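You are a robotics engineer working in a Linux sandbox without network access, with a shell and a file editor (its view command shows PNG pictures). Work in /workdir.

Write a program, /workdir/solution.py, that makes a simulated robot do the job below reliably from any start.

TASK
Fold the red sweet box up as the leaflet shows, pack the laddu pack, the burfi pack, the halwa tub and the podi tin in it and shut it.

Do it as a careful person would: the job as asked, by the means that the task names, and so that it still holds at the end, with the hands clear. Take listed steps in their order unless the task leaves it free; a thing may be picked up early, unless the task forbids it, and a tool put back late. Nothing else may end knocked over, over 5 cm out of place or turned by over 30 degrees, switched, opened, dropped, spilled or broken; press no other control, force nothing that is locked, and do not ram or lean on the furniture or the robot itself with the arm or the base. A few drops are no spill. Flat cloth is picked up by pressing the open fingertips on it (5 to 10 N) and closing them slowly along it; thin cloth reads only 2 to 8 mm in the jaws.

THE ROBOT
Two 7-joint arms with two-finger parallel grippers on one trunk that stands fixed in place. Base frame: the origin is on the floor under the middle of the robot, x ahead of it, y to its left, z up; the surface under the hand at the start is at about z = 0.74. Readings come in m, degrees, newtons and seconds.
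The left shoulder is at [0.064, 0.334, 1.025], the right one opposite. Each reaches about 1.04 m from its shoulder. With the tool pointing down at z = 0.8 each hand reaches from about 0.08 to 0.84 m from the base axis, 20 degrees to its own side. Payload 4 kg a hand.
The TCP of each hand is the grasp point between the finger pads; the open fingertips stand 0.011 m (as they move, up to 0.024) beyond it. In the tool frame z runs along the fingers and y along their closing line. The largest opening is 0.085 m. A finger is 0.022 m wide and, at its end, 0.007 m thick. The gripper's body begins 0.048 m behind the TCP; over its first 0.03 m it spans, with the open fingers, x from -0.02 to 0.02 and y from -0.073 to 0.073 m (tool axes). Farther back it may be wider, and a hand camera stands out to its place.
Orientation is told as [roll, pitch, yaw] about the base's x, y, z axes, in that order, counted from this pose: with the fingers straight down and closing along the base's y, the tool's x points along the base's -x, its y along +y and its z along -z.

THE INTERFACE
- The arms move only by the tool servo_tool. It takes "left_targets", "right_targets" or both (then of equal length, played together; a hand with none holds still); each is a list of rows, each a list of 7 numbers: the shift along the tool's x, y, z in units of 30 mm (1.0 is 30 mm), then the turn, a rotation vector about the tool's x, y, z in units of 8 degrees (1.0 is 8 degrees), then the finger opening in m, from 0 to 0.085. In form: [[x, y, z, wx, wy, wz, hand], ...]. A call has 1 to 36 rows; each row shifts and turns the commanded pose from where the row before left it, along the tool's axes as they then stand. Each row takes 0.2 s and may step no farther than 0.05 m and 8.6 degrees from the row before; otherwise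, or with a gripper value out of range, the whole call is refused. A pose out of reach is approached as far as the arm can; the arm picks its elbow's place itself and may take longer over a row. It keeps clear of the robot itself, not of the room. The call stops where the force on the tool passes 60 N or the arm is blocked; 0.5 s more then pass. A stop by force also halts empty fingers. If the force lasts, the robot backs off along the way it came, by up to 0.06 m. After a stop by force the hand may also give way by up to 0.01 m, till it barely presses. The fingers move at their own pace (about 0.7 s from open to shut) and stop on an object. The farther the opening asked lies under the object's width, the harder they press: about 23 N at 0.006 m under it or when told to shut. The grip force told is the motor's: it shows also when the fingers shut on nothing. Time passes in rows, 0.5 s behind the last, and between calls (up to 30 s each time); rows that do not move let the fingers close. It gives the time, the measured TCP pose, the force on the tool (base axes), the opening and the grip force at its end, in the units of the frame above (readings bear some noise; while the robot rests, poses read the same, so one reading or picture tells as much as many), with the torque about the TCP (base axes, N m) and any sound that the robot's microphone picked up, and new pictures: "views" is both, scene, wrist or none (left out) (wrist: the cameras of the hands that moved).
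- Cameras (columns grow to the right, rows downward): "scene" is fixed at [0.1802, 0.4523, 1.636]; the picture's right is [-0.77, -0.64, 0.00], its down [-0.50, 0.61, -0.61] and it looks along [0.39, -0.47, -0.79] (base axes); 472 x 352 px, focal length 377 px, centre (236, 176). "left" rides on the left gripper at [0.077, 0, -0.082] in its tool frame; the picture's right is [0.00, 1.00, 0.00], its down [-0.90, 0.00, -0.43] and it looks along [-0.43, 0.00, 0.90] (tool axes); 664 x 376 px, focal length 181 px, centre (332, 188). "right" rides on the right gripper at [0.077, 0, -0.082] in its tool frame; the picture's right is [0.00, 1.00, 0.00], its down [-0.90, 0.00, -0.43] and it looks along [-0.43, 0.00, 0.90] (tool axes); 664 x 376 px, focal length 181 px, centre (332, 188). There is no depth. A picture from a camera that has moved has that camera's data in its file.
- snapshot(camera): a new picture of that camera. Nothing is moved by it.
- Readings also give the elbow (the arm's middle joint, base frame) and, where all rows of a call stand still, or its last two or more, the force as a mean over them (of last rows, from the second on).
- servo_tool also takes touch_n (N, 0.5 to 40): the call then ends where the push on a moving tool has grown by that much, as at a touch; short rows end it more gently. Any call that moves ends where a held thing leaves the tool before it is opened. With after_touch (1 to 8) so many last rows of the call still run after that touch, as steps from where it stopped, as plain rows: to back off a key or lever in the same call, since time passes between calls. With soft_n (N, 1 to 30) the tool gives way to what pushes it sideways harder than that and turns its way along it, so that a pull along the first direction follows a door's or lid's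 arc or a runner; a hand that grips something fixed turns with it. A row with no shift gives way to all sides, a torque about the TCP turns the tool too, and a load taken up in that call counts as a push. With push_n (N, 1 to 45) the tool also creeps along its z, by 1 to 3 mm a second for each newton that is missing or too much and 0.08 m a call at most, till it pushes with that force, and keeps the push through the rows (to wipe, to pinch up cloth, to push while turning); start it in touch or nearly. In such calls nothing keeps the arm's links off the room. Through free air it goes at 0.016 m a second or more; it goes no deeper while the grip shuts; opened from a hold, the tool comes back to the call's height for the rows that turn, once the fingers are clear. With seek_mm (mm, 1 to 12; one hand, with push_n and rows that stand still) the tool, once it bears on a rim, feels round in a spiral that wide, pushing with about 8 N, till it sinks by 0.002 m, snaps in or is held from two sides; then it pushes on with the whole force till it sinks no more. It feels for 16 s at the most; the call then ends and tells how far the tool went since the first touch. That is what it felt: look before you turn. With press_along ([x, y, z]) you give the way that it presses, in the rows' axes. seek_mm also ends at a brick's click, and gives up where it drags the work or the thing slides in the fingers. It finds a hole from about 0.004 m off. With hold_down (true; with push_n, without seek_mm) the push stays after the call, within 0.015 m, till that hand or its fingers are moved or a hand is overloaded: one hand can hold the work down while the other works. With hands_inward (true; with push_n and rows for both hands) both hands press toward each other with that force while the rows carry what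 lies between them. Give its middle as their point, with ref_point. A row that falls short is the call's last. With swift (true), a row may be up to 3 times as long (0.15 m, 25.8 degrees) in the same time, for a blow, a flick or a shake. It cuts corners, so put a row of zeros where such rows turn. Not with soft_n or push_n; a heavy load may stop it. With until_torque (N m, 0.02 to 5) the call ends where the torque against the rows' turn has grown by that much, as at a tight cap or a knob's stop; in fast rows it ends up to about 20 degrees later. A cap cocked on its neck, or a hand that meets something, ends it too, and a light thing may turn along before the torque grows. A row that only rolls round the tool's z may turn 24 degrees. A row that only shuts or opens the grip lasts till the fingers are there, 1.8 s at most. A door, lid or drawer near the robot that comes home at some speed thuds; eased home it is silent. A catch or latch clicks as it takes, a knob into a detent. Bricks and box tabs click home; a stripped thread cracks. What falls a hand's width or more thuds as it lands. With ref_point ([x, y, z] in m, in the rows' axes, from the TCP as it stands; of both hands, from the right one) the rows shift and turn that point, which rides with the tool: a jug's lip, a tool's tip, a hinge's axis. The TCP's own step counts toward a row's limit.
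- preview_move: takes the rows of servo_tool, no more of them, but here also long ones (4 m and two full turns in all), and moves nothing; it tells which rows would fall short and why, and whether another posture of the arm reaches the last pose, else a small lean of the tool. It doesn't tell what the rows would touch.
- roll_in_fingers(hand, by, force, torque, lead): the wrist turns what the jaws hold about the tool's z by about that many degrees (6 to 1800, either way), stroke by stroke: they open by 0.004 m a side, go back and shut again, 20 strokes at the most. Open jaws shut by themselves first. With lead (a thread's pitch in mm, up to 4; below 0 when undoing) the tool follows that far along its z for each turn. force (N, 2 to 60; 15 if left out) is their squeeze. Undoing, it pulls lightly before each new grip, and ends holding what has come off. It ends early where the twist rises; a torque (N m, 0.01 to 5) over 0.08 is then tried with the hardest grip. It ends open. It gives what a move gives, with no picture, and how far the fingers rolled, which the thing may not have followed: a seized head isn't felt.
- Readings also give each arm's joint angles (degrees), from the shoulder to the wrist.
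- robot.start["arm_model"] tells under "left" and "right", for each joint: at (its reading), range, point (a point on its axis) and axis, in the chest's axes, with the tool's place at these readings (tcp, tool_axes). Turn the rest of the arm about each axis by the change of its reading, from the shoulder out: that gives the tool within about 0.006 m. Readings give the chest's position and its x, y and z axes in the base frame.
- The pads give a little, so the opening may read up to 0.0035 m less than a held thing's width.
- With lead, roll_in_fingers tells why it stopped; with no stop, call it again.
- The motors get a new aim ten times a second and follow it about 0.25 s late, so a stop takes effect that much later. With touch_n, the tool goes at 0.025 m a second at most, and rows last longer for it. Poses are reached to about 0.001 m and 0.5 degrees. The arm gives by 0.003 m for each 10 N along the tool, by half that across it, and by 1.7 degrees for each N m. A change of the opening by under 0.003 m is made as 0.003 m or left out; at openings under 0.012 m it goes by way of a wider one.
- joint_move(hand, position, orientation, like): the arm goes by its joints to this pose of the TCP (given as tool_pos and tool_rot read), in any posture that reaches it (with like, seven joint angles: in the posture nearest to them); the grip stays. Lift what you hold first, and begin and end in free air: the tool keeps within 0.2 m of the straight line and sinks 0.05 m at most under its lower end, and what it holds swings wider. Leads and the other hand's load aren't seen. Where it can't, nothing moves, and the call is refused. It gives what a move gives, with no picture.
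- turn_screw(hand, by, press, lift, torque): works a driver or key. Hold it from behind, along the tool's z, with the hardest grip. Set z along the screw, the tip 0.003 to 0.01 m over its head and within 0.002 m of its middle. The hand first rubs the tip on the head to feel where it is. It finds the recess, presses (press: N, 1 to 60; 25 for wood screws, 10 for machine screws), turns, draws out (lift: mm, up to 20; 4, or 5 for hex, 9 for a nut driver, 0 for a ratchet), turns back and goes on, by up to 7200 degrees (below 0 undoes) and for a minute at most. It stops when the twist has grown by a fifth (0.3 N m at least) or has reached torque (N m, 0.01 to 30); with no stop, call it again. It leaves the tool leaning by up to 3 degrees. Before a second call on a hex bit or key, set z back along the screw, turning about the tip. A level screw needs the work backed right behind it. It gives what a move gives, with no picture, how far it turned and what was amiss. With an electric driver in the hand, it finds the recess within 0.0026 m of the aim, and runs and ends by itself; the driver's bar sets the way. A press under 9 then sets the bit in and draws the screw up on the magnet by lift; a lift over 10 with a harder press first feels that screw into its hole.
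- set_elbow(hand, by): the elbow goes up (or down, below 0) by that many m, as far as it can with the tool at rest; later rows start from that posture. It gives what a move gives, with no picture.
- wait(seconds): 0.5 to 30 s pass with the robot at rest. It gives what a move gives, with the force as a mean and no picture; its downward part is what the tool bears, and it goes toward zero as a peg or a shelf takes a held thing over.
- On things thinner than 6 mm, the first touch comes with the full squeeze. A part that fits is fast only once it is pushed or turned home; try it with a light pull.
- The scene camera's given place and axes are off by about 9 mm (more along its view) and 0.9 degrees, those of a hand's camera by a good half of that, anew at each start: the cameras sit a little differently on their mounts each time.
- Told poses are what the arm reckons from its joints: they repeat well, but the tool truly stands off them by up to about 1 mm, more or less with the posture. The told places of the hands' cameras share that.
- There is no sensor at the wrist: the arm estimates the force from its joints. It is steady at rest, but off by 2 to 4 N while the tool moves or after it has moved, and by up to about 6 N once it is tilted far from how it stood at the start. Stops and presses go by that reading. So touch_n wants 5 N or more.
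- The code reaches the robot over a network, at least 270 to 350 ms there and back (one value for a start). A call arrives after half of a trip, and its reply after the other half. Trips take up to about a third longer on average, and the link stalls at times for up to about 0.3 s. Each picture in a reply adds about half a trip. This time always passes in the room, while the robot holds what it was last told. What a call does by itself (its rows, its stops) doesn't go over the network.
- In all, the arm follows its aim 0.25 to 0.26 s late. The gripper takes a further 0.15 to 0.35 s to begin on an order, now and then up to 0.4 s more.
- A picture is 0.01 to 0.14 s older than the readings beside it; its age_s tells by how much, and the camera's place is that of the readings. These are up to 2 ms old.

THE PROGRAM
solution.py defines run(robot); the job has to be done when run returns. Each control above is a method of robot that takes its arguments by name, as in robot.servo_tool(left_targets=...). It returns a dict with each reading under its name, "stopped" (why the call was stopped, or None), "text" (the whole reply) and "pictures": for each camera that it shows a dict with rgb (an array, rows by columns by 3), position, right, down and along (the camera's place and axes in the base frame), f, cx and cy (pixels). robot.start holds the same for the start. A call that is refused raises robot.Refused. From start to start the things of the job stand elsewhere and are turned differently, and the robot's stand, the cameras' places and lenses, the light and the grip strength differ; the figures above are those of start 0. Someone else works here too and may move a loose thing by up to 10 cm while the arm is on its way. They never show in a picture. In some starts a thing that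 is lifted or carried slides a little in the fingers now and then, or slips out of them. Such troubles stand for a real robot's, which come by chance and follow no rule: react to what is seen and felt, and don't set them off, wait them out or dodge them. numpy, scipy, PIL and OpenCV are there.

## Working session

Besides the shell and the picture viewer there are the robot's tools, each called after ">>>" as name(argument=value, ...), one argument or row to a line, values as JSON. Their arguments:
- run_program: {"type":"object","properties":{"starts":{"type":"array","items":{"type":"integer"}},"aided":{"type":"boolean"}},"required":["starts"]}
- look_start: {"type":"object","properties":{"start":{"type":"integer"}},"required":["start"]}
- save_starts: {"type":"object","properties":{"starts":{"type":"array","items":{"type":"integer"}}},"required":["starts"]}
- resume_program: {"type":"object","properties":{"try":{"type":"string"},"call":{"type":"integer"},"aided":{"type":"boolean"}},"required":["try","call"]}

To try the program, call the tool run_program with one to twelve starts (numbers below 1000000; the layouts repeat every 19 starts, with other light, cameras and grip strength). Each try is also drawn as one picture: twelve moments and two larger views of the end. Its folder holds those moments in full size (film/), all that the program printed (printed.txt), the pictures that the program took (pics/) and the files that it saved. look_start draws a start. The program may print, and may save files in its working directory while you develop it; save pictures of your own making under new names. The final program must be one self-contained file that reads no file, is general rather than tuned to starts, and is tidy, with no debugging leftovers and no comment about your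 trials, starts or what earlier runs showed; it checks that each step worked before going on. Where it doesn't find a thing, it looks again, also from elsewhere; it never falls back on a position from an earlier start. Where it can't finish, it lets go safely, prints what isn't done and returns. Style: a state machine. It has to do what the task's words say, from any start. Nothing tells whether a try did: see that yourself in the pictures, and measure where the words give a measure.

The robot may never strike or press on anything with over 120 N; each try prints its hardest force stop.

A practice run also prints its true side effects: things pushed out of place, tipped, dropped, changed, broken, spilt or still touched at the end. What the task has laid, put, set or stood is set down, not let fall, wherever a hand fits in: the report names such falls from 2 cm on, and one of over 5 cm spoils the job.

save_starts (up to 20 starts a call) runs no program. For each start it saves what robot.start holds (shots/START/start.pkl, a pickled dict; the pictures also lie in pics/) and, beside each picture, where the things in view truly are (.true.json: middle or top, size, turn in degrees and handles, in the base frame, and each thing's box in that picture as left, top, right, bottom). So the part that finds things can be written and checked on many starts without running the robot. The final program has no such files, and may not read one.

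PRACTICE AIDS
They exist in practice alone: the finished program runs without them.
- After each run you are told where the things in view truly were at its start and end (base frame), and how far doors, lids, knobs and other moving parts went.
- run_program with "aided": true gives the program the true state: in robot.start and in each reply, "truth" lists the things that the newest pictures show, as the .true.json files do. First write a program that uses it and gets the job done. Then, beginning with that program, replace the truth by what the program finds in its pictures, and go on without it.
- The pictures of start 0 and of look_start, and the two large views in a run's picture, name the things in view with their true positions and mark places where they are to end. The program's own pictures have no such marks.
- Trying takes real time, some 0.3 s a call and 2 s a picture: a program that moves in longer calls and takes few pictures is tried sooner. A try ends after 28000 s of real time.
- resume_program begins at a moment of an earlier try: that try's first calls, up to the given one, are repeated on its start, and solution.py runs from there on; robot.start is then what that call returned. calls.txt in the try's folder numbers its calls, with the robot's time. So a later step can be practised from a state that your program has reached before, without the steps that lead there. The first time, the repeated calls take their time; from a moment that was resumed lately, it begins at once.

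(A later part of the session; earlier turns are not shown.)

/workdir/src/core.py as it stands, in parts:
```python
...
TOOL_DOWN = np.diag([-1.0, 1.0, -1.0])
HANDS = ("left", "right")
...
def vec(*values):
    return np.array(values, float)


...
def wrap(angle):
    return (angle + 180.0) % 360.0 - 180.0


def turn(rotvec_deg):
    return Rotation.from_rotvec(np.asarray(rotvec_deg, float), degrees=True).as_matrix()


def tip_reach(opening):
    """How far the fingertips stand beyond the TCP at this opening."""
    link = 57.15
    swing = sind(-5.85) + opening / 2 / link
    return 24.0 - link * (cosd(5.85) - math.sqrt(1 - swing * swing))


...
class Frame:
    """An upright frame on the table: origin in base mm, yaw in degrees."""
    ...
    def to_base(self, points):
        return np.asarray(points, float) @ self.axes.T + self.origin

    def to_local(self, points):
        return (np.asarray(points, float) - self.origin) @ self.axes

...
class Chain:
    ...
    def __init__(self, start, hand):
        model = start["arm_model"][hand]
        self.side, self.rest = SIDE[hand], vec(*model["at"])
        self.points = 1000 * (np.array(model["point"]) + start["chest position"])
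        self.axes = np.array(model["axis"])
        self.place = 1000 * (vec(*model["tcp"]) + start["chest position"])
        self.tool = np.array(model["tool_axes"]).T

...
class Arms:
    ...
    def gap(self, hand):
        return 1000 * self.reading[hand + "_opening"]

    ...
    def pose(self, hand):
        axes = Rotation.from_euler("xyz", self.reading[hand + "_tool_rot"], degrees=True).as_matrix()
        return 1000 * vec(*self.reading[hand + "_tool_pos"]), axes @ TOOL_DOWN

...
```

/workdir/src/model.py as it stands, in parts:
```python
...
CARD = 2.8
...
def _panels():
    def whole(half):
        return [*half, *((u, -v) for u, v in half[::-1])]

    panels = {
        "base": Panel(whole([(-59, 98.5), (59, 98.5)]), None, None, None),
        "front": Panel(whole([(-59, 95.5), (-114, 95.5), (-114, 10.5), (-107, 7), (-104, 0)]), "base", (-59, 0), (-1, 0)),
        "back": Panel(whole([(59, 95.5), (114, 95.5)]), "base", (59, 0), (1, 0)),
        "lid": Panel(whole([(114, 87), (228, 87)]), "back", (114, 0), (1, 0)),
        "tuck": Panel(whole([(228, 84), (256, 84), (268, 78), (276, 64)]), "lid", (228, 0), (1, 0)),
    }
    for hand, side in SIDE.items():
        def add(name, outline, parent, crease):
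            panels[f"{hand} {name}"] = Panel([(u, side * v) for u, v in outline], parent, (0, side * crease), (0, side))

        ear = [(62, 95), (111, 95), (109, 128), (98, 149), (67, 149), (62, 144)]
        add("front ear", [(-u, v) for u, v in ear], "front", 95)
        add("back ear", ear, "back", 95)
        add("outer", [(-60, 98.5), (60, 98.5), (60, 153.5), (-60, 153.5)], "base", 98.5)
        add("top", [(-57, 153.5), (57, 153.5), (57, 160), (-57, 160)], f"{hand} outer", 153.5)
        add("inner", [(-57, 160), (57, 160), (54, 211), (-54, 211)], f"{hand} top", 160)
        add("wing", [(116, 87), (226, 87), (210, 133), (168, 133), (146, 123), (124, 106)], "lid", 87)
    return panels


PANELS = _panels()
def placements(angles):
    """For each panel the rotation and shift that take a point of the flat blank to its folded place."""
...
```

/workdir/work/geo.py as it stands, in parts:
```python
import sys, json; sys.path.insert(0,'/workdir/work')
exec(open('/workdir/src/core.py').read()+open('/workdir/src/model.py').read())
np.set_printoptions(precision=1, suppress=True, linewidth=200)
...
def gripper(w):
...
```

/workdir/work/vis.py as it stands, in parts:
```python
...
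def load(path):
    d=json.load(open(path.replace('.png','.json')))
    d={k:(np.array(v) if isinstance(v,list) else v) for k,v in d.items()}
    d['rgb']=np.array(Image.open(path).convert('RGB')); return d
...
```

View /workdir/work/s.png

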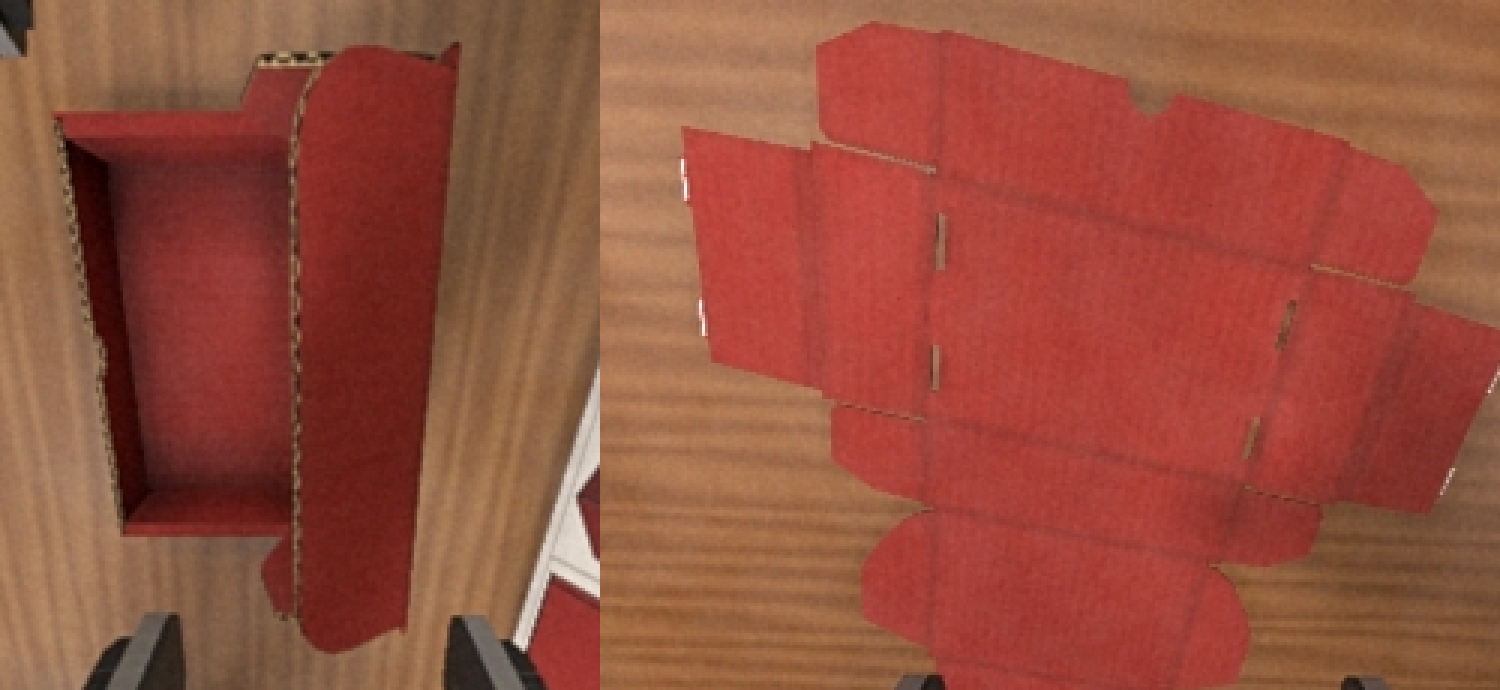

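```bash
cd /workdir/src; cat > sight.py <<'E'


# ---------------------------------------------------------------- seeing
def gripper_hulls(place, axes, opening):
    """Convex sets of points that enclose a gripper."""
    def block(half_x, ys, height):
        return [(x, y, tip_reach(opening) - height) for x in (-half_x, half_x) for y in ys]

    half, hulls = opening / 2, []
    for side in (1, -1):
        knuckle = block(22, (side * (half - 3), side * (half + 36)), 38)
        hulls.append(block(13, (side * (half - 2), side * (half + 10)), -3) + knuckle)
        hulls.append(knuckle + block(24, (0, side * 76), 62) + block(24, (0, side * 76), 100))
    hulls.append(block(44, (-44, 44), 92) + block(44, (-44, 44), 330))
    return [np.array(hull) @ axes.T + place for hull in hulls]


class Camera:
    """A hand's camera. Its mount is how far it is off its told pose: shift (mm) and turn (degrees) in its own axes."""

    def __init__(self):
        self.mount = np.zeros(6)


class View:
    """A picture, with its colours sorted and the grippers masked out."""

    NEAR = 15.0

    def __init__(self, picture, camera, hulls=()):
        self.camera, self.rgb = camera, picture["rgb"].astype(np.float32)
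        self.told_place = 1000 * np.array(picture["position"], float)
        self.told_axes = np.array([picture["right"], picture["down"], picture["along"]], float)
        self.focal, self.centre = picture["f"], vec(picture["cx"], picture["cy"]) - 0.5
        self.settle()
        red, green, blue = self.rgb.transpose(2, 0, 1)
        self.light = red + green + blue
        self.redness = (red - 2 * green + blue) / (self.light + 30)
        self.warmth = (red - blue) / (self.light + 30)
        self.clear = self.cover(hulls, convex=True) == 0
        table = (self.warmth > 0.12) & (self.redness < 0.11) & (self.light > 90)
        pale = (self.redness < 0.11) & (self.light > 300)
        self.card = self.clear * np.select([self.redness > 0.2, table, pale], [1.0, -1.0, -0.3]).astype(np.float32)

    def settle(self):
        """Takes up the camera's mount."""
        self.place = self.told_place + self.camera.mount[:3] @ self.told_axes
        self.axes = turn(self.camera.mount[3:]) @ self.told_axes

    def depth(self, points):
        return (points - self.place) @ self.axes[2]

    def project(self, points):
        seen = (points - self.place) @ self.axes.T
        return self.centre + self.focal * seen[..., :2] / np.maximum(seen[..., 2:], 1.0)

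    def land(self, pixels, height):
        """Where the rays through these pixels meet the level plane at this height."""
        rays = np.insert((np.asarray(pixels, float) - self.centre) / self.focal, 2, 1.0, axis=-1) @ self.axes
        return self.place + rays * (height - self.place[2]) / np.minimum(rays[..., 2:], -1e-3)

    @staticmethod
    def sample(layer, pixels):
        """The layer's values at a table of pixels; zero outside the picture."""
        pixels = np.clip(pixels, -9, 9999).astype(np.float32)
        return cv2.remap(layer.astype(np.float32, copy=False), pixels[..., 0], pixels[..., 1], cv2.INTER_LINEAR)

    def cover(self, shapes, convex=False):
        """The mask of the pixels that these polygons, or convex sets of points, cover."""
        mask = np.zeros(self.light.shape, np.uint8)
        for points in shapes:
            ahead = self.depth(points) - self.NEAR
            if (ahead <= 0).all():
                continue
            if (ahead <= 0).any():
                pairs = (itertools.combinations(range(len(points)), 2) if convex
                         else ((i, (i + 1) % len(points)) for i in range(len(points))))
                kept = [points[ahead > 0]] if convex else []
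                for i, j in pairs:
                    if ahead[i] > 0 and not convex:
                        kept.append(points[i])
                    if (ahead[i] > 0) != (ahead[j] > 0):
                        kept.append(points[i] + (points[j] - points[i]) * ahead[i] / (ahead[i] - ahead[j]))
                points = np.vstack(kept)
            corners = np.round(self.project(points) * 8).astype(np.int32)
            cv2.fillPoly(mask, [cv2.convexHull(corners) if convex else corners], 1, shift=3)
        return mask


def _rim(outline, spacing=5.0):
    """Points along a panel's outline, and the way out of the panel at each."""
    corners = np.array(outline, float)
    edges = np.roll(corners, -1, axis=0) - corners
    sense = np.sign((corners[:, 0] * edges[:, 1] - corners[:, 1] * edges[:, 0]).sum())
    points, ways = [], []
    for corner, edge in zip(corners, edges):
        length = np.linalg.norm(edge)
        count = max(1, int(length / spacing))
        points += [(*(corner + edge * (i + 0.5) / count), 0) for i in range(count)]
        ways += [vec(edge[1], -edge[0], 0) * sense / length] * count
    return np.array(points), np.array(ways)


RIMS = {name: _rim(panel.outline) for name, panel in PANELS.items()}


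class Box:
    """What is known of the box: its place on the table and how far each crease is bent."""

    POSE = ("x", "y", "yaw")

    def __init__(self, table, **values):
        self.table = table
        self.values = {**dict.fromkeys((*self.POSE, *PANELS), 0.0), **values}

    def __getitem__(self, name):
        return self.values[name]

    def but(self, values):
        return Box(self.table, **{**self.values, **values})

    @property
    def frame(self):
        return Frame(self["x"], self["y"], self.table, self["yaw"])

    def placed(self):
        frame = self.frame
        return {name: (frame.axes @ axes, frame.to_base(shift)) for name, (axes, shift) in placements(self.values).items()}

    @staticmethod
    def _face(view, axes, shift):
        """The offset in the flat blank of a panel's face that looks toward the camera."""
        return Z * CARD * ((view.place - shift) @ axes[:, 2] > CARD / 2)

    def mask(self, view, placed):
        return view.cover((np.insert(np.array(PANELS[name].outline, float), 2, 0, axis=1)
                           + self._face(view, axes, shift)) @ axes.T + shift for name, (axes, shift) in placed.items())

    def agreement(self, views):
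        """How much more card than table the box covers in the views."""
        placed = self.placed()
        return sum(cv2.sumElems(view.card * self.mask(view, placed))[0] for view in views)

    def scan(self, views, name, values):
        """The box with that one of the values which suits the views best."""
        return max((self.but({name: float(value)}) for value in values), key=lambda box: box.agreement(views))

    def search(self, views, shift, swing):
        """The box at the place, up to this shift and turn away, where it lies best on the card in the views."""
        points = np.vstack([(RIMS[name][0][::3] - depth * RIMS[name][1][::3]) @ axes.T + offset
                            for name, (axes, offset) in placements(self.values).items() for depth in (3, 20)])
        layers = [cv2.GaussianBlur(view.card, (0, 0), 3) for view in views]
        best = self
        for shift, step, swing, swing_step in ((shift, 20, swing, 10), (15, 5, 7.5, 2.5)):
            grid = np.arange(-shift, shift + 1, step)
            places = vec(best["x"], best["y"], self.table) + [(x, y, 0) for x in grid for y in grid]
            scores = {}
            for yaw in best["yaw"] + np.arange(-swing, swing + 1, swing_step):
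                spots = places[:, None] + points @ turn(Z * yaw).T
                score = sum(view.sample(layer, view.project(spots)).sum(axis=1) for view, layer in zip(views, layers))
                scores[score.max()] = (*places[score.argmax(), :2], wrap(yaw))
            best = best.but(dict(zip(self.POSE, scores[max(scores)])))
        return best

    def edges(self, view, reach):
        """Looks, up to so many pixels to each side of the box's outline, for where the card ends.

        Returns for each point of the outline its panel, its place in the flat blank, the normal in the picture,
        and the pixel of the edge; that is not a number where there is none.
        """
        placed = self.placed()
        names = np.concatenate([[i] * len(RIMS[name][0]) for i, name in enumerate(PANELS)])
        flat = [RIMS[name][0] + self._face(view, *placed[name]) for name in PANELS]
        points, outs, alongs = (np.vstack([(spots + step(RIMS[name][1])) @ placed[name][0].T + placed[name][1]
                                           for name, spots in zip(PANELS, flat)])
                                for step in (np.zeros_like, np.array, lambda way: np.cross(Z, way)))
        pixels = view.project(points)
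        normals = (view.project(alongs) - pixels)[:, ::-1] * (1, -1)
        normals /= np.linalg.norm(normals, axis=1, keepdims=True) + 1e-9
        normals *= np.sign(((view.project(outs) - pixels) * normals).sum(axis=1, keepdims=True))
        offsets = np.arange(-reach - 2, reach + 2.1, 0.5)
        lines = pixels[:, None] + normals[:, None] * offsets[:, None]
        covered = view.sample(self.mask(view, placed), pixels[:, None] + normals[:, None] * vec(-3, -1.5, 2, 3.5)[:, None])
        keep = ((view.depth(points) > 2 * view.NEAR) & (view.sample(view.clear, lines).min(axis=1) > 0.99)
                & (covered[:, :2].min(axis=1) > 0.5) & (covered[:, 2:].max(axis=1) < 0.5))
        profile = view.sample(view.redness, lines)
        fall = profile[:, :-4] - profile[:, 4:]
        ends = (profile[:, :-4] > 0.18) & (profile[:, 4:] < 0.18)
        peak = np.argmax((fall * ends / (1 + (offsets[2:-2] / reach) ** 2))[:, 2:-2], axis=1) + 2
        rows = np.arange(len(peak))[:, None]
        around = profile[rows, peak[:, None] + np.arange(-2, 7)]
        inside, outside = around[:, :2].mean(axis=1), around[:, -2:].mean(axis=1)
        width = np.clip((around - outside[:, None]) / np.maximum(inside - outside, 1e-3)[:, None], 0, 1).sum(axis=1)
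        found = pixels + normals * (offsets[peak - 2] + (width - 0.5) / 2)[:, None]
        found[(inside - outside < 0.13) | ~ends[rows[:, 0], peak]] = np.nan
        return names[keep], np.vstack(flat)[keep], normals[keep], found[keep]

    def misses(self, views, edges):
        """How many pixels the outline lies off the edges that were found."""
        axes, shifts = map(np.array, zip(*self.placed().values()))
        return np.concatenate([((view.project(np.einsum("nij,nj->ni", axes[names], flat) + shifts[names]) - found)
                                * normals).sum(axis=1) for view, (names, flat, normals, found) in zip(views, edges)])

    def fit(self, views, creases=(), cameras=()):
        """Fits the pose, these creases and these cameras' mounts. Returns the box and the share of its outline that fits."""
        free = [*self.POSE, *creases]
        prior = np.concatenate([[self[name] for name in free], np.zeros(6 * len(cameras))])
        spread = vec(50, 50, 20, *[6] * len(creases), *[2, 2, 2, 0.25, 0.25, 0.25] * len(cameras))

        def adopt(numbers):
            for camera, mount in zip(cameras, numbers[len(free):].reshape(-1, 6)):
                camera.mount = mount
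            for view in views if cameras else ():
                view.settle()
            return self.but(dict(zip(free, map(float, numbers))))

        def residuals(numbers):
            misses = np.nan_to_num(adopt(numbers).misses(views, edges))
            return np.append(misses * weights, (numbers - prior) / spread)

        numbers = np.concatenate([prior[:len(free)], *(camera.mount for camera in cameras)])
        for reach in (9, 6, 4, 3, 3):
            edges = [adopt(numbers).edges(view, reach) for view in views]
            for _ in range(2):
                weights = 1 / np.sqrt(1 + (np.nan_to_num(adopt(numbers).misses(views, edges)) * 4 / reach) ** 2)
                now = residuals(numbers)
                slopes = np.array([residuals(numbers + step) - now for step in np.eye(len(numbers)) * 0.01]).T / 0.01
                numbers = numbers - np.linalg.lstsq(slopes, now, rcond=None)[0]
        box = adopt(numbers)
        misses = box.misses(views, [box.edges(view, 3) for view in views])
        return box, (np.abs(misses) < 1.2).sum() / max(len(misses), 60)
E
sed -i '1i import itertools' core.py
cat > ../work/lib.py <<'E'
import sys, json, glob, pickle, time
exec(''.join(open(f'/workdir/src/{n}.py').read() for n in ('core','model','sight')))
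np.set_printoptions(precision=1, suppress=True, linewidth=200)
from PIL import Image
def truth(s):
    T={}
    for f in glob.glob(f'/workdir/shots/{s}/pics/*.true.json'):
        d=json.load(open(f))
        for t in (d if isinstance(d,list) else d.get('things',[])): T[t['name']]=t
    return T
def pose_of(r,h):
    return 1000*vec(*r[h+'_tool_pos']), Rotation.from_euler('xyz',r[h+'_tool_rot'],degrees=True).as_matrix()@TOOL_DOWN
def hulls_of(r): return [x for h in HANDS for x in gripper_hulls(*pose_of(r,h),min(85,1000*r[h+'_opening']))]
def overlay(box,v,scale=1):
    im=v.rgb.copy(); im[~v.clear]=im[~v.clear]*0.5+(0,0,90); im=cv2.resize(im.astype(np.uint8),None,fx=scale,fy=scale,interpolation=cv2.INTER_CUBIC)
    if box is not None:
        e=box.edges(v,3); m=box.misses([v],[e]); ax,sh=map(np.array,zip(*box.placed().values()))
        P=v.project(np.einsum('nij,nj->ni',ax[e[0]],e[1])+sh[e[0]])
        for p,d in zip(P,m): cv2.circle(im,tuple(int(round((c+.5)*scale-.5)) for c in p),1,(0,255,0) if abs(d)<1.2 else (255,255,0),-1)
    return im
def grid(ims,cols,path='/workdir/work/s.png'):
    while len(ims)%cols: ims.append(ims[0]*0)
    Image.fromarray(np.vstack([np.hstack(ims[i:i+cols]) for i in range(0,len(ims),cols)])).save(path)
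E
cat > ../work/v1.py <<'E'
exec(open('/workdir/work/lib.py').read())
ims=[]
for s in range(19):
    st=pickle.load(open(f'/workdir/shots/{s}/start.pkl','rb')); T=truth(s); b=T['red sweet box']
    cams={h:Camera() for h in HANDS}; views=[View(st['pictures'][h],cams[h],hulls_of(st)) for h in HANDS]
    t=time.time(); box=Box(740,x=420,y=150).search(views,240,180); t1=time.time()
    e=lambda box: vec(box['x']-b['centre'][0]*1000,box['y']-b['centre'][1]*1000,wrap(box['yaw']-b['yaw']-90))
    e0=e(box); box,q0=box.fit(views[:1]); e1=e(box)
    box,q=box.fit(views,cameras=list(cams.values()))
    print(s,e0,e1,'%.2f'%q0,e(box),'%.2f'%q,cams['left'].mount,'%.1f %.1f'%(t1-t,time.time()-t1), b['foot_top_z'])
    if s in(1,10,16): ims+=[overlay(box,v) for v in views]
grid(ims,2)
E
python ../work/v1.py
```

```text
0 [ 71.  -64.  121.5] [ 69.2 -70.3 120.6] 0.13 [ 72.2 -73.8 123.1] 0.13 [ 1.1 -1.5  4.1 -0.2 -0.1 -0. ] 1.5 0.2 [0.74, 0.743]
1 [  67.   -66.  -122.5] [  76.3  -75.9 -125.8] 0.14 [  77.   -80.7 -126.6] 0.13 [-0.6 -1.   2.2 -0.1 -0.   0. ] 1.4 0.2 [0.74, 0.743]
2 [3.  0.  1.5] [-2.7 -3.4 -0.1] 0.94 [-0.3 -1.5  0.2] 0.94 [ 1.6  1.4  0.5  0.2 -0.1  0.3] 1.3 0.2 [0.74, 0.743]
3 [-3.  -6.   1.5] [ 3.2 -2.6  0.6] 0.61 [-0.3 -5.3  0.6] 0.93 [-3.1 -3.8  3.8 -0.3  0.2  0. ] 1.4 0.2 [0.74, 0.743]
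4 [-7.  -2.  -1.5] [-8.1 -5.9 -0.3] 0.76 [-5.8 -3.  -0.5] 0.95 [ 1.2 -2.2  4.3  0.3 -0.1 -0.3] 1.4 0.2 [0.74, 0.743]
5 [ 0.  -2.   0.5] [-0.9  1.4 -0.6] 0.45 [1.5 2.4 0. ] 0.94 [ 1.   3.5 -6.7  0.5 -0.1  0.3] 1.3 0.2 [0.74, 0.743]
6 [ 3.  -2.  -0.5] [ 0.5 -4.1  0.2] 0.87 [ 1.3 -4.5  0.2] 0.91 [-0.  -0.1  1.2  0.1  0.  -0. ] 1.4 0.2 [0.74, 0.743]
7 [1. 0. 0.] [-0.5 -0.5 -0.5] 0.31 [-2.6 -3.1 -0.4] 0.93 [-0.  -4.3  7.4 -0.2  0.2 -0.1] 1.3 0.2 [0.74, 0.743]
8 [ 87.  -20.  121.5] [ 95.2 -23.9 122.6] 0.09 [104.3 -20.3 124.3] 0.13 [ 0.1 -0.1 -3.4 -0.2  0.  -0.1] 1.3 0.2 [0.74, 0.743]
9 [ 6.   2.  -0.5] [ 1.1  0.4 -0.1] 0.90 [ 3.5 -0.8 -0. ] 0.96 [-0.7 -0.  -1.   0.5  0.   0.1] 1.3 0.2 [0.74, 0.743]
10 [ 2.  9. -1.] [-0.7  9.7 -0.9] 0.21 [-1.3 -1.1  0.5] 0.88 [ 2.4 -6.4 16.2 -0.   0.1  0. ] 1.4 0.2 [0.74, 0.743]
11 [ 2.   1.  -0.5] [ 1.6 -0.7 -0.5] 0.62 [ 2.6 -1.5 -0.2] 0.89 [-0.7 -2.3  5.3  0.1 -0.   0.3] 1.4 0.2 [0.74, 0.743]
12 [-5.  5.  0.] [-2.7  3.5  0.3] 0.89 [-4.5  1.   0. ] 0.94 [-2.1 -2.5  2.1 -0.1  0.2 -0.2] 1.3 0.2 [0.74, 0.743]
13 [ 0.  -2.   0.5] [-3.3  0.2 -0.4] 0.80 [ 3.6  0.4 -0.3] 0.93 [-1.   0.5  5.6  0.5 -0.2  0. ] 1.4 0.2 [0.74, 0.743]
14 [-2.   1.  -0.5] [-1.3  0.2  0.1] 0.92 [1.2 4.4 0. ] 0.90 [ 0.7 -0.   2.5  0.2 -0.4 -0.2] 1.3 0.2 [0.74, 0.743]
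15 [ 1.  -2.   0.5] [-0.6 -2.5 -0.2] 0.81 [ 1.8 -3.2 -0. ] 0.93 [-1.2  2.8 -1.5  0.1 -0.   0.2] 1.3 0.2 [0.74, 0.743]
16 [-9. -4.  2.] [-9.6 -0.1  0.5] 0.86 [-6.6  1.4  0.3] 0.94 [ 1.6 -1.3  1.7  0.5  0.1 -0.1] 1.3 0.2 [0.74, 0.743]
17 [ 0.  -3.   0.5] [ 4.9 -0.7  0.1] 0.32 [ 2.6 -2.   0.3] 0.92 [-0.5  2.  -9.5  0.1 -0.3  0.2] 1.3 0.2 [0.74, 0.743]
18 [ 6.  -6.  -1.5] [ 1.5 -5.5 -0.1] 0.83 [ 5.2 -6.6 -0.3] 0.89 [-0.1  0.6  2.5  0.4  0.2  0. ] 1.3 0.2 [0.74, 0.743]<string>:393: RuntimeWarning: invalid value encountered in divide
```

View /workdir/work/s.png

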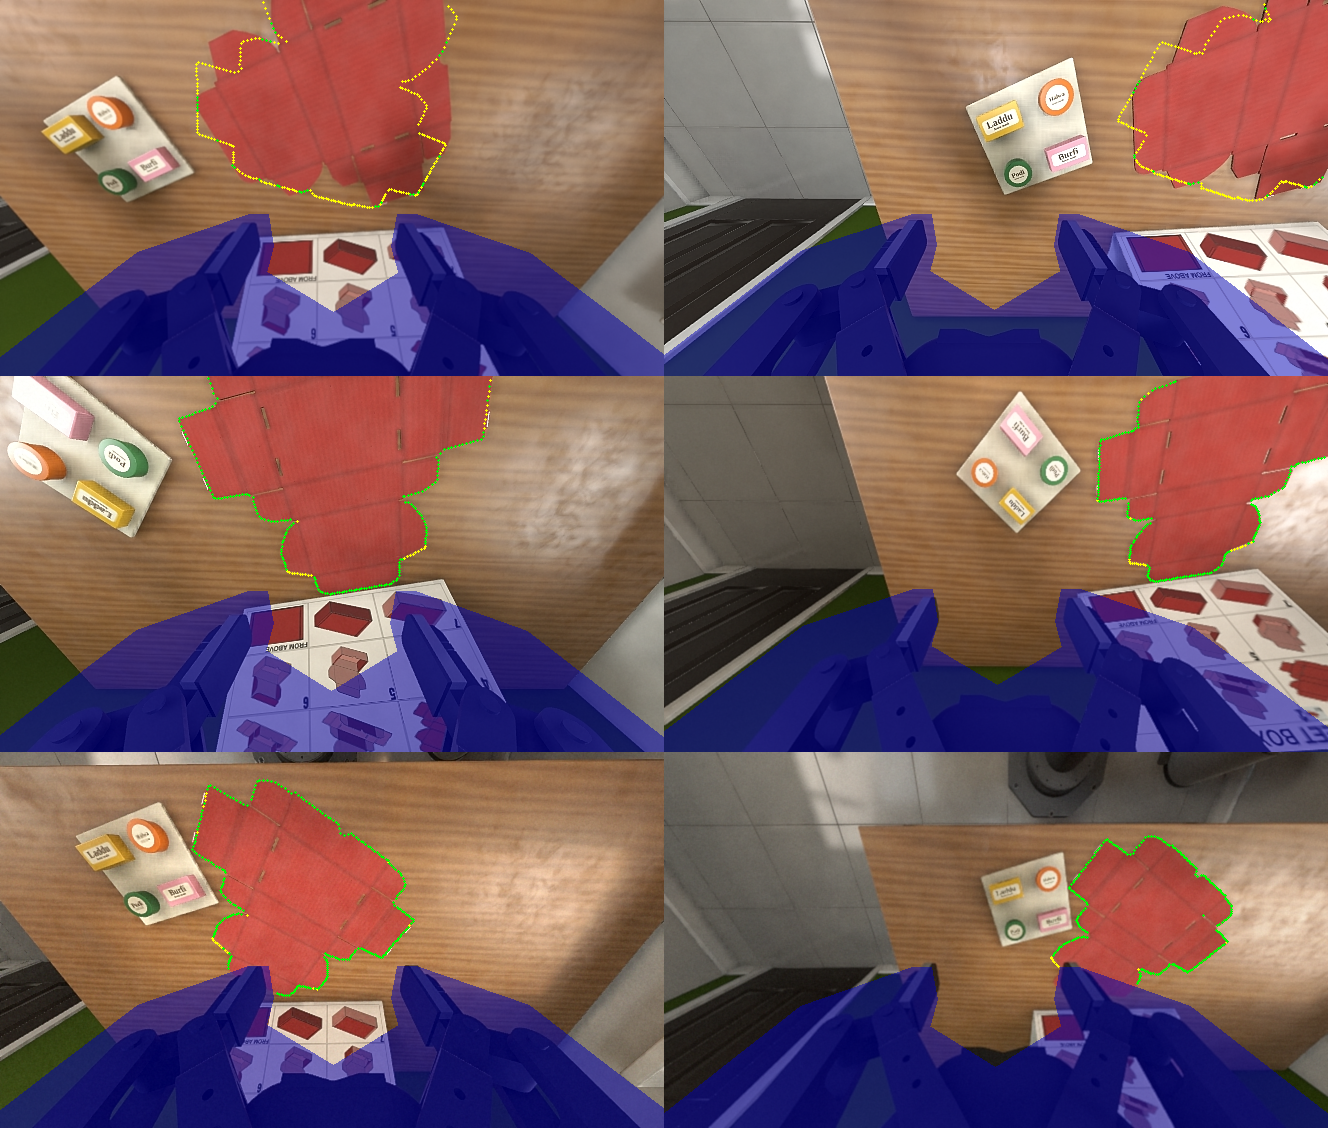

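```bash
cd /workdir/src; python - <<'E'
s=open('sight.py').read()
a=s.index("        best = self\n        for shift, step"); b=s.index("    def edges(self")
s=s[:a]+'''
        def candidates(box, shift, step, swing, swing_step):
            grid = np.arange(-shift, shift + 1, step)
            places = vec(box["x"], box["y"], self.table) + [(x, y, 0) for x in grid for y in grid]
            boxes = []
            for yaw in box["yaw"] + np.arange(-swing, swing + 1, swing_step):
                spots = places[:, None] + points @ turn(Z * yaw).T
                score = sum(view.sample(layer, view.project(spots)).sum(axis=1) for view, layer in zip(views, layers))
                boxes.append(box.but(dict(zip(self.POSE, (*places[score.argmax(), :2], wrap(yaw))))))
            return sorted(boxes, key=lambda box: -box.agreement(views))

        return max((candidates(box, 16, 4, 7.5, 2.5)[0] for box in candidates(self, shift, 20, swing, 10)[:6]),
                   key=lambda box: box.agreement(views))

'''+s[b:]
s=s.replace("*[2, 2, 2, 0.25, 0.25, 0.25] * len(cameras)","*[4, 4, 8, 0.5, 0.5, 0.5] * len(cameras)")
s=s.replace("""        hulls.append(knuckle + block(24, (0, side * 76), 62) + block(24, (0, side * 76), 100))""","""        hulls.append(knuckle + block(22, (0, side * 76), 80 - half) + block(22, (0, side * 70), 100))""")
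s=s.replace("        count = max(1, int(length / spacing))","        count = int(length / spacing) or int(length > 1)").replace("ways += [vec(edge[1], -edge[0], 0) * sense / length] * count","ways += [vec(edge[1], -edge[0], 0) * sense / length for _ in range(count)]")
open('sight.py','w').write(s)
E
cat > ../work/v1.py <<'E'
exec(open('/workdir/work/lib.py').read())
from collections import defaultdict
res=defaultdict(list); N=list(PANELS); acc=[];  wsum=0
for s in range(19):
    st=pickle.load(open(f'/workdir/shots/{s}/start.pkl','rb')); T=truth(s); b=T['red sweet box']
    cams={h:Camera() for h in HANDS}; views=[View(st['pictures'][h],cams[h],hulls_of(st)) for h in HANDS]
    box=Box(740,x=420,y=150).search(views,240,180)
    e=lambda box: vec(box['x']-b['centre'][0]*1000,box['y']-b['centre'][1]*1000,wrap(box['yaw']-b['yaw']-90))
    box,q=box.fit(views,cameras=list(cams.values()))
    print(s,e(box),'%.2f'%q,end=' | ')
    for v in views:
        names,flat,normals,found=box.edges(v,5); P=box.frame.to_local(v.land(found,742.8))
        for n,f,p in zip(names,flat,P):
            if np.isfinite(p[0]):
                pts,ways=RIMS[N[n]]; w=ways[np.linalg.norm(pts[:,:2]-f[:2],axis=1).argmin()]
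                res[(N[n].replace('left ','').replace('right ',''),round(f[0]),abs(round(f[1])))].append((p-f)@w)
    v=views[0]; g=np.stack(np.meshgrid(np.arange(290,-130,-.5),np.arange(230,-230,-.5),indexing='ij'),-1); px=v.project(box.frame.to_base(np.insert(g,2,2.8,axis=-1)))
    w=v.sample(v.clear,px); acc.append(v.sample(v.redness,px)*w); wsum=wsum+w
print()
last=None
for k in sorted(res):
    if len(res[k])>8:
        if k[0]!=last: print('\n',k[0],end=': '); last=k[0]
        print(f'({k[1]},{k[2]}){np.median(res[k]):+.1f}',end=' ')
E
python ../work/v1.py
```

```text
0 [ 0.9 -1.1 -0.6] 0.96 | 1 [-0.1 -3.9 -0.1] 0.85 | 2 [-1.2 -2.1  0.2] 0.95 | 3 [-0.1 -5.5  0.6] 0.93 | 4 [-2.4 -3.  -0.6] 0.96 | 5 [-3.2  1.6 -0.1] 0.96 | 6 [ 2.7 -4.   0.3] 0.92 | 7 [-0.2 -3.  -0.4] 0.94 | 8 [ 2.3 -0.7 -0.5] 0.91 | 9 [ 3.  -0.9 -0.1] 0.96 | 10 [ 2.5 -2.1  0.3] 0.91 | 11 [ 4.3 -2.  -0.2] 0.89 | 12 [-4.   0.7 -0.1] 0.95 | 13 [ 6.1 -0.1 -0.3] 0.95 | 14 [-0.1  4.7 -0.1] 0.91 | 15 [ 0.6 -3.1 -0.1] 0.94 | 16 [-6.6  0.1  0.1] 0.97 | 17 [ 0.4 -0.6  0.4] 0.92 | 18 [ 3.8 -9.1 -0.4] 0.92 | 

 back: (112,96)+0.1 
 back ear: (64,146)-0.1 (70,149)+0.1 (75,149)+0.0 (80,149)+0.0 (85,149)+0.1 (90,149)+0.1 (95,149)-0.3 (99,146)-1.7 (102,141)-1.5 (105,136)-1.5 (108,131)-1.3 (109,125)-0.3 (110,103)+0.2 (110,109)+0.3 (110,114)+0.2 (110,120)+0.2 (111,98)+0.2 
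 front: (-114,13)-0.2 (-114,18)-0.1 (-114,23)-0.1 (-114,28)-0.1 (-114,33)-0.1 (-114,38)-0.1 (-114,43)-0.0 (-114,48)-0.0 (-114,53)-0.0 (-114,58)-0.1 (-114,63)-0.1 (-114,68)-0.1 (-114,73)-0.1 (-114,78)-0.1 (-114,83)-0.1 (-114,88)-0.1 (-114,93)-0.4 (-110,9)-1.0 (-106,4)-1.4 
 front ear: (-111,98)+0.9 (-110,103)+0.8 (-110,109)+0.8 (-110,114)+0.8 (-110,120)+0.7 (-109,125)+0.0 (-108,131)-1.1 (-105,136)-1.3 (-102,141)-1.4 (-99,146)-1.6 (-95,149)-0.4 (-90,149)-0.0 (-85,149)-0.1 (-80,149)-0.1 (-75,149)-0.0 (-70,149)-0.1 (-64,146)-0.1 
 inner: (-57,163)-0.8 (-57,168)-0.7 (-56,173)-0.7 (-56,178)-0.8 (-56,183)-0.7 (-55,188)-0.7 (-55,193)-0.7 (-55,198)-0.6 (-54,203)-0.5 (-54,208)-0.6 (-51,211)+0.9 (-46,211)+0.9 (-41,211)+1.4 (-36,211)+0.6 (-31,211)+0.8 (-26,211)+0.8 (-21,211)+1.3 (-15,211)+0.9 (-10,211)+0.9 (-5,211)+0.8 (0,211)+0.9 (5,211)+1.0 (10,211)+1.0 (15,211)+1.0 (21,211)+1.6 (26,211)+0.9 (31,211)+0.7 (36,211)+1.0 (41,211)+1.6 (46,211)+1.0 (51,211)+0.4 (54,203)-1.2 (54,208)-1.1 (55,188)-1.2 (55,193)-1.1 (55,198)-1.1 (56,173)-1.1 (56,178)-1.2 (56,183)-1.2 (57,163)-1.2 (57,168)-1.2 
 lid: (117,87)+1.4 (225,87)+0.1 (228,84)+0.4 
 outer: (-60,151)+0.2 (-58,154)+0.3 (58,154)-0.1 (60,151)-0.3 
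 top: (-57,157)-0.8 (57,157)-1.1 
 tuck: (231,84)-1.3 (236,84)-1.6 (242,84)-1.6 (248,84)-1.6 (253,84)-1.6 (259,82)-1.2 (265,80)-0.0 (269,76)+0.3 (272,71)+1.3 (275,66)+0.9 (276,0)+0.5 (276,5)+0.5 (276,10)+0.5 (276,15)+0.7 (276,20)+0.5 (276,26)+0.9 (276,31)+0.8 (276,36)+0.8 (276,41)+0.6 (276,46)+0.6 (276,51)+0.6 (276,56)+0.9 (276,61)+0.3 
 wing: (119,94)-0.0 (121,99)+0.3 (123,104)-0.4 (126,108)-0.8 (131,111)-0.1 (135,114)-0.0 (139,118)-0.0 (144,121)-0.3 (149,124)-0.2 (154,127)+0.1 (160,129)+0.3 (165,132)+0.1 (171,133)-0.3 (176,133)-0.3 (181,133)-0.3 (186,133)-0.3 (192,133)-0.2 (197,133)-0.1 (202,133)-0.4 (207,133)-3.3 (211,130)-4.4 (213,125)-4.0 (214,120)-4.1 (216,115)-4.0 (218,110)-4.0 (220,105)-3.9 (222,100)-3.9 (223,95)-4.0 (225,90)-2.8 
```

```bash
cd /workdir/src; python - <<'E'
s=open('model.py').read()
s=s.replace("(-114, 10.5), (-107, 7), (-104, 0)","(-114, 11.5), (-106, 7.5), (-102.5, 0)")
s=s.replace("[(228, 84), (256, 84), (268, 78), (276, 64)]","[(228, 82.5), (256, 82.5), (269, 77.5), (276.5, 66)]")
s=s.replace("[(62, 95), (111, 95), (109, 128), (98, 149), (67, 149), (62, 144)]","[(62, 95), (111.5, 95), (109.5, 124), (96.5, 149), (67, 149), (62, 144)]")
s=s.replace("[(-57, 153.5), (57, 153.5), (57, 160), (-57, 160)]","[(-56, 153.5), (56, 153.5), (56, 160), (-56, 160)]")
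s=s.replace("[(-57, 160), (57, 160), (54, 211), (-54, 211)]","[(-56, 160), (56, 160), (53, 212), (-53, 212)]")
s=s.replace("(226, 87), (210, 133)","(222, 87), (205.5, 133)")
open('model.py','w').write(s)
E
cd ../runs; echo 017; cut -c1-150 017_start2/printed.txt; echo 021; cut -c1-150 021_start2/printed.txt | head -52
```

```text
017
#4 hold r tip [-41.7   1.3   3.3] aim [-41.7   1.3   3.3] F [-1.4 -9.5 24.8] g 0.0
#8 edge l tip [234.7  21.    4.4] aim [234.7  21.    4.4] F [2.5 1.5 1.4] g 85.3
   spot [277.1  20.9   0.7]
#9 lift l tip [129.7  20.5 151.8] aim [121.6  20.9 141.8] F [ 8.2  3.  18.2] g 86.8
#10  box [0. 1. 1.] yaw 0 tilt 0 lid=67 TF=14
#11 grip l tip [122.1  20.  142. ] aim [121.6  20.9 141.8] F [0.4 0.6 1. ] g 2.9
#13  box [0. 1. 1.] yaw 0 tilt 0 BW=8 lid=77 TF=4
#14 pull l tip [ 41.6  20.3 178.8] aim [ 39.   20.  178.7] F [ 5.7  4.2 -1.5] g 3.2
#16  box [0. 2. 2.] yaw 0 tilt 0 BW=66 FW=1 lid=43 TF=-18
#18 open l tip [102.5  19.4 167.6] aim [101.9  20.  167.2] F [-1.2  0.5  1.6] g 60.1
#21 free box [0. 2. 1.] yaw 0 tilt 0 BW=33 FW=1 lid=39 TF=-4
#22 down l tip [121.3  25.4  14.6] aim [121.5  24.6  14.5] F [ 0.4  1.6 -0.1] g 0.0
#24  box [0. 2. 1.] yaw 0 tilt 0 BW=33 FW=1 lid=44 TF=-6
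#25 over (35, 50, 65) l tip [89.5 25.6 34.8] aim [88.4 24.6 35.2] F [ 3.5  0.9 -2.9] g 0.0
#27  box [0. 2. 2.] yaw 0 tilt 0 BW=63 FW=1 lid=40 TF=-6
#28 over (80, 95) l tip [69.6 25.7 40.4] aim [66.1 24.6 39.9] F [ 6.4  1.5 -3.2] g 0.0
#30  box [0. 2. 2.] yaw 0 tilt 0 BW=91 FW=1 lid=27 TF=-6
#31 over (110, 120) l tip [51.9 25.7 37.1] aim [47.7 24.6 34.7] F [8.2 2.1 1.6] g 0.0
#33  box [0. 2. 1.] yaw 0 tilt 0 BW=114 FW=1 lid=-8
#34 over (130, 140) l tip [39.4 25.7 29.3] aim [35.7 24.6 25.3] F [6.9 1.4 7. ] g 0.0
#36  box [0. 2. 1.] yaw 0 tilt 0 BW=133 FW=1 lid=-37
#37 over (150,) l tip [36.3 25.6 26.1] aim [31.1 24.6 19.1] F [ 8.2  2.3 13.4] g 0.0
#39  box [0. 2. 1.] yaw 0 tilt 0 BW=139 FW=1 LBE=-10 lid=-46 TF=-6
#41 back l tip [68.8 25.  38.8] aim [68.8 24.5 38.4] F [-0.5  0.6 -1.5] g 0.0
#43  box [0.1 3.  1. ] yaw 0 tilt 0 BW=90 FW=1 LBE=-1 lid=-12 TF=-6
#47 free box [0.1 3.  1. ] yaw 0 tilt 0 BW=79 FW=1 lid=-12 RBE=-1
#47 holder r tip [-41.5   3.1   3.3] aim [-41.7   1.3   3.3] F [-2.1 -9.1 29.1] g 0.0
#53 free box [0. 2. 1.] yaw 0 tilt 0 BW=79 FW=1 LBE=-1 lid=-12 RBE=-1 TF=-6
021
   !6 left hand out of reach, approached as far as the arm can: row 1 (row 1: the arm would meet the other arm; short by 0.006 m and 0.0 degrees)
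#8 pressed l tip [-15.1  70.2   2.4] aim [-15.   70.   -0.3] F [-2.3  2.4 11.9] g 0.0
   KIN left swivel -44 [0.276, 0.1012, 1.305] [-135.9, -47.4, -112.5, 144.8, -76.8, 44.4, -4.9]
#8 pressed r tip [-15.5 -70.    2.9] aim [-15. -70.   0.] F [ 0.7 -0.2  4.4] g 0.0
   !9 the left forearm leant on something, up to 10 N
#11 slid 3.0 15 box [ 7. -2.  1.] yaw 0 tilt 0 BW=71 LBE=-1 lid=-10 RBE=-1 TF=-6
#19 hold l tip [15.2 -5.   3.9] aim [15.2 -5.   3.9] F [-3.  -5.7 40.9] g 0.0
#23 edge r tip [-125.5  -37.1    0.9] aim [-125.5  -37.1    0.9] F [-0.9 -0.5  1.6] g 0.0
   spot [-114.5  -44.9   -0.8]
#24 lift r tip [-117.5  -37.3   28.3] aim [-109.1  -37.1   31.2] F [-10.7  -0.7  -0.3] g 0.0
#25  box [0. 0. 1.] yaw 0 tilt 0 BW=71 FW=31 LBE=-1 lid=-10 RBE=-1
#26 over r tip [-35.6 -36.4  31. ] aim [-34.4 -37.3  28.6] F [-3.2  0.1  3. ] g 0.0
#27  box [5. 2. 1.] yaw 1 tilt 0 BW=71 FW=136 LBE=-1 LFE=-4 lid=-10 RBE=-1 RFE=-4
#32 free box [5. 2. 1.] yaw 1 tilt 0 BW=71 FW=80 LBE=-1 LFE=-1 lid=-10 RBE=-1 RFE=-1
#38 ear top r tip [-29.1 -74.9  31.5] aim [-29.2 -74.8  31.6] F [ 1.6 -0.7 -0.1] g 0.0
#39  box [5. 3. 1.] yaw 1 tilt 0 BW=71 FW=78 LBE=-1 lid=-10 RBE=-1 RFE=139
#43 ear free box [5. 3. 1.] yaw 1 tilt 0 BW=71 FW=76 LBE=-1 LFE=-1 lid=-10 RBE=-1 RFE=81
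#47 ear top r tip [ 30.1 -73.2  31.7] aim [ 30.3 -73.8  31.4] F [-0.2 -0.5 -0.2] g 0.0
   KIN right swivel -16 [0.202, -0.061, 1.315] [63.3, 46.0, 23.7, 100.7, -46.3, 13.2, -96.9]
#48  box [5. 3. 1.] yaw 1 tilt 0 BW=79 FW=76 lid=-10 RBE=129 RFE=81
#53 ear free box [5. 3. 1.] yaw 1 tilt 0 BW=76 FW=76 LBE=-1 LFE=-1 lid=-10 RBE=75 RFE=81
#63 hold r tip [ -7.4 -44.1   5.4] aim [ -7.4 -44.1   5.4] F [-5.6 -7.1 30.4] g 0.0
#66 ear top l tip [-29.2  74.4  32.6] aim [-29.2  74.8  31.6] F [1.6 2.5 0.1] g 0.0
#67  box [3. 6. 1.] yaw 1 tilt 0 BW=76 FW=78 LBE=-1 LFE=143 RBE=75 RFE=81
#71 ear free box [3. 6. 1.] yaw 1 tilt 0 BW=76 FW=76 RBE=75 RFE=81
#73 ear top l tip [29.5 74.4 32.3] aim [30.3 73.8 31.4] F [-0.6  1.8  1.9] g 0.0
   KIN left swivel 27 [0.2949, 0.4798, 1.3401] [-31.1, 42.1, -40.3, 129.4, -57.8, -11.3, -26.7]
#74  box [3. 6. 1.] yaw 1 tilt 0 BW=78 FW=76 LBE=138 LFE=84 RBE=75 RFE=81
#78 ear free box [3. 6. 1.] yaw 1 tilt 0 BW=74 FW=76 RBE=75 RFE=81
#84 edge l tip [  0.6 245.4   0.3] aim [  0.6 245.4   0.2] F [0.6 1.2 1.2] g 45.7
   spot [  0.7 214.9   0.1]
#85 lift l tip [  0.3 219.3  66.8] aim [  0.7 219.5  66.4] F [-1.4  1.  -0.4] g 45.7
#87  box [3. 6. 1.] yaw 1 tilt 0 BW=74 FW=76 LBE=81 RBE=75 RFE=81
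#88 up l tip [ -0.2 130.   90. ] aim [  0.7 129.9  89.6] F [-1.6  2.6  0.5] g 45.7
#90  box [3. 6. 1.] yaw 1 tilt 0 BW=74 FW=76 LBE=81 LFE=84 RBE=75 RFE=81
#91 over l tip [-9.  84.7 62.8] aim [-8.  85.5 62. ] F [0.8 0.8 2.1] g 45.7
#93  box [4. 6. 1.] yaw 1 tilt 0 BW=74 FW=76 LBE=81 LFE=84 RBE=75 RFE=81
#94 down l tip [-8.8 78.2 22.9] aim [-8. 79. 22.] F [0.9 0.5 0.8] g 45.7
#96  box [4. 6. 1.] yaw 1 tilt 0 BW=74 FW=76 LBE=81 LFE=91 RBE=75 RFE=81
#97 shut l tip [-8.5 84.8 20.6] aim [-8.  85.5 20. ] F [ 0.4 -0.7  0.9] g 30.2
#98  box [4. 6. 1.] yaw 1 tilt 0 BW=74 FW=76 LBE=81 LFE=93 RBE=75 RFE=81
#99 shut l tip [-8.3 91.2 20.8] aim [-8.  91.5 20. ] F [ 0.4 -1.3  1.3] g 17.6
#100  box [4. 7. 1.] yaw 1 tilt 0 BW=74 FW=76 LBE=81 LFE=93 RBE=75 RFE=81
#101 shut l tip [-7.8 97.  20.6] aim [-8.  95.3 20. ] F [0.1 4.3 1.3] g 3.6
#103  box [4. 7. 1.] yaw 1 tilt 0 BW=74 FW=76 LBE=81 LFE=94 RBE=75 RFE=81
#109 free box [4. 7. 1.] yaw 1 tilt 0 BW=74 FW=76 LBE=81 LFE=84 RBE=75 RFE=81
#114 end box [3. 4. 1.] yaw 1 tilt 0 BW=74 FW=76 LBE=81 LFE=84 lid=-10 RBE=75 RFE=81
```

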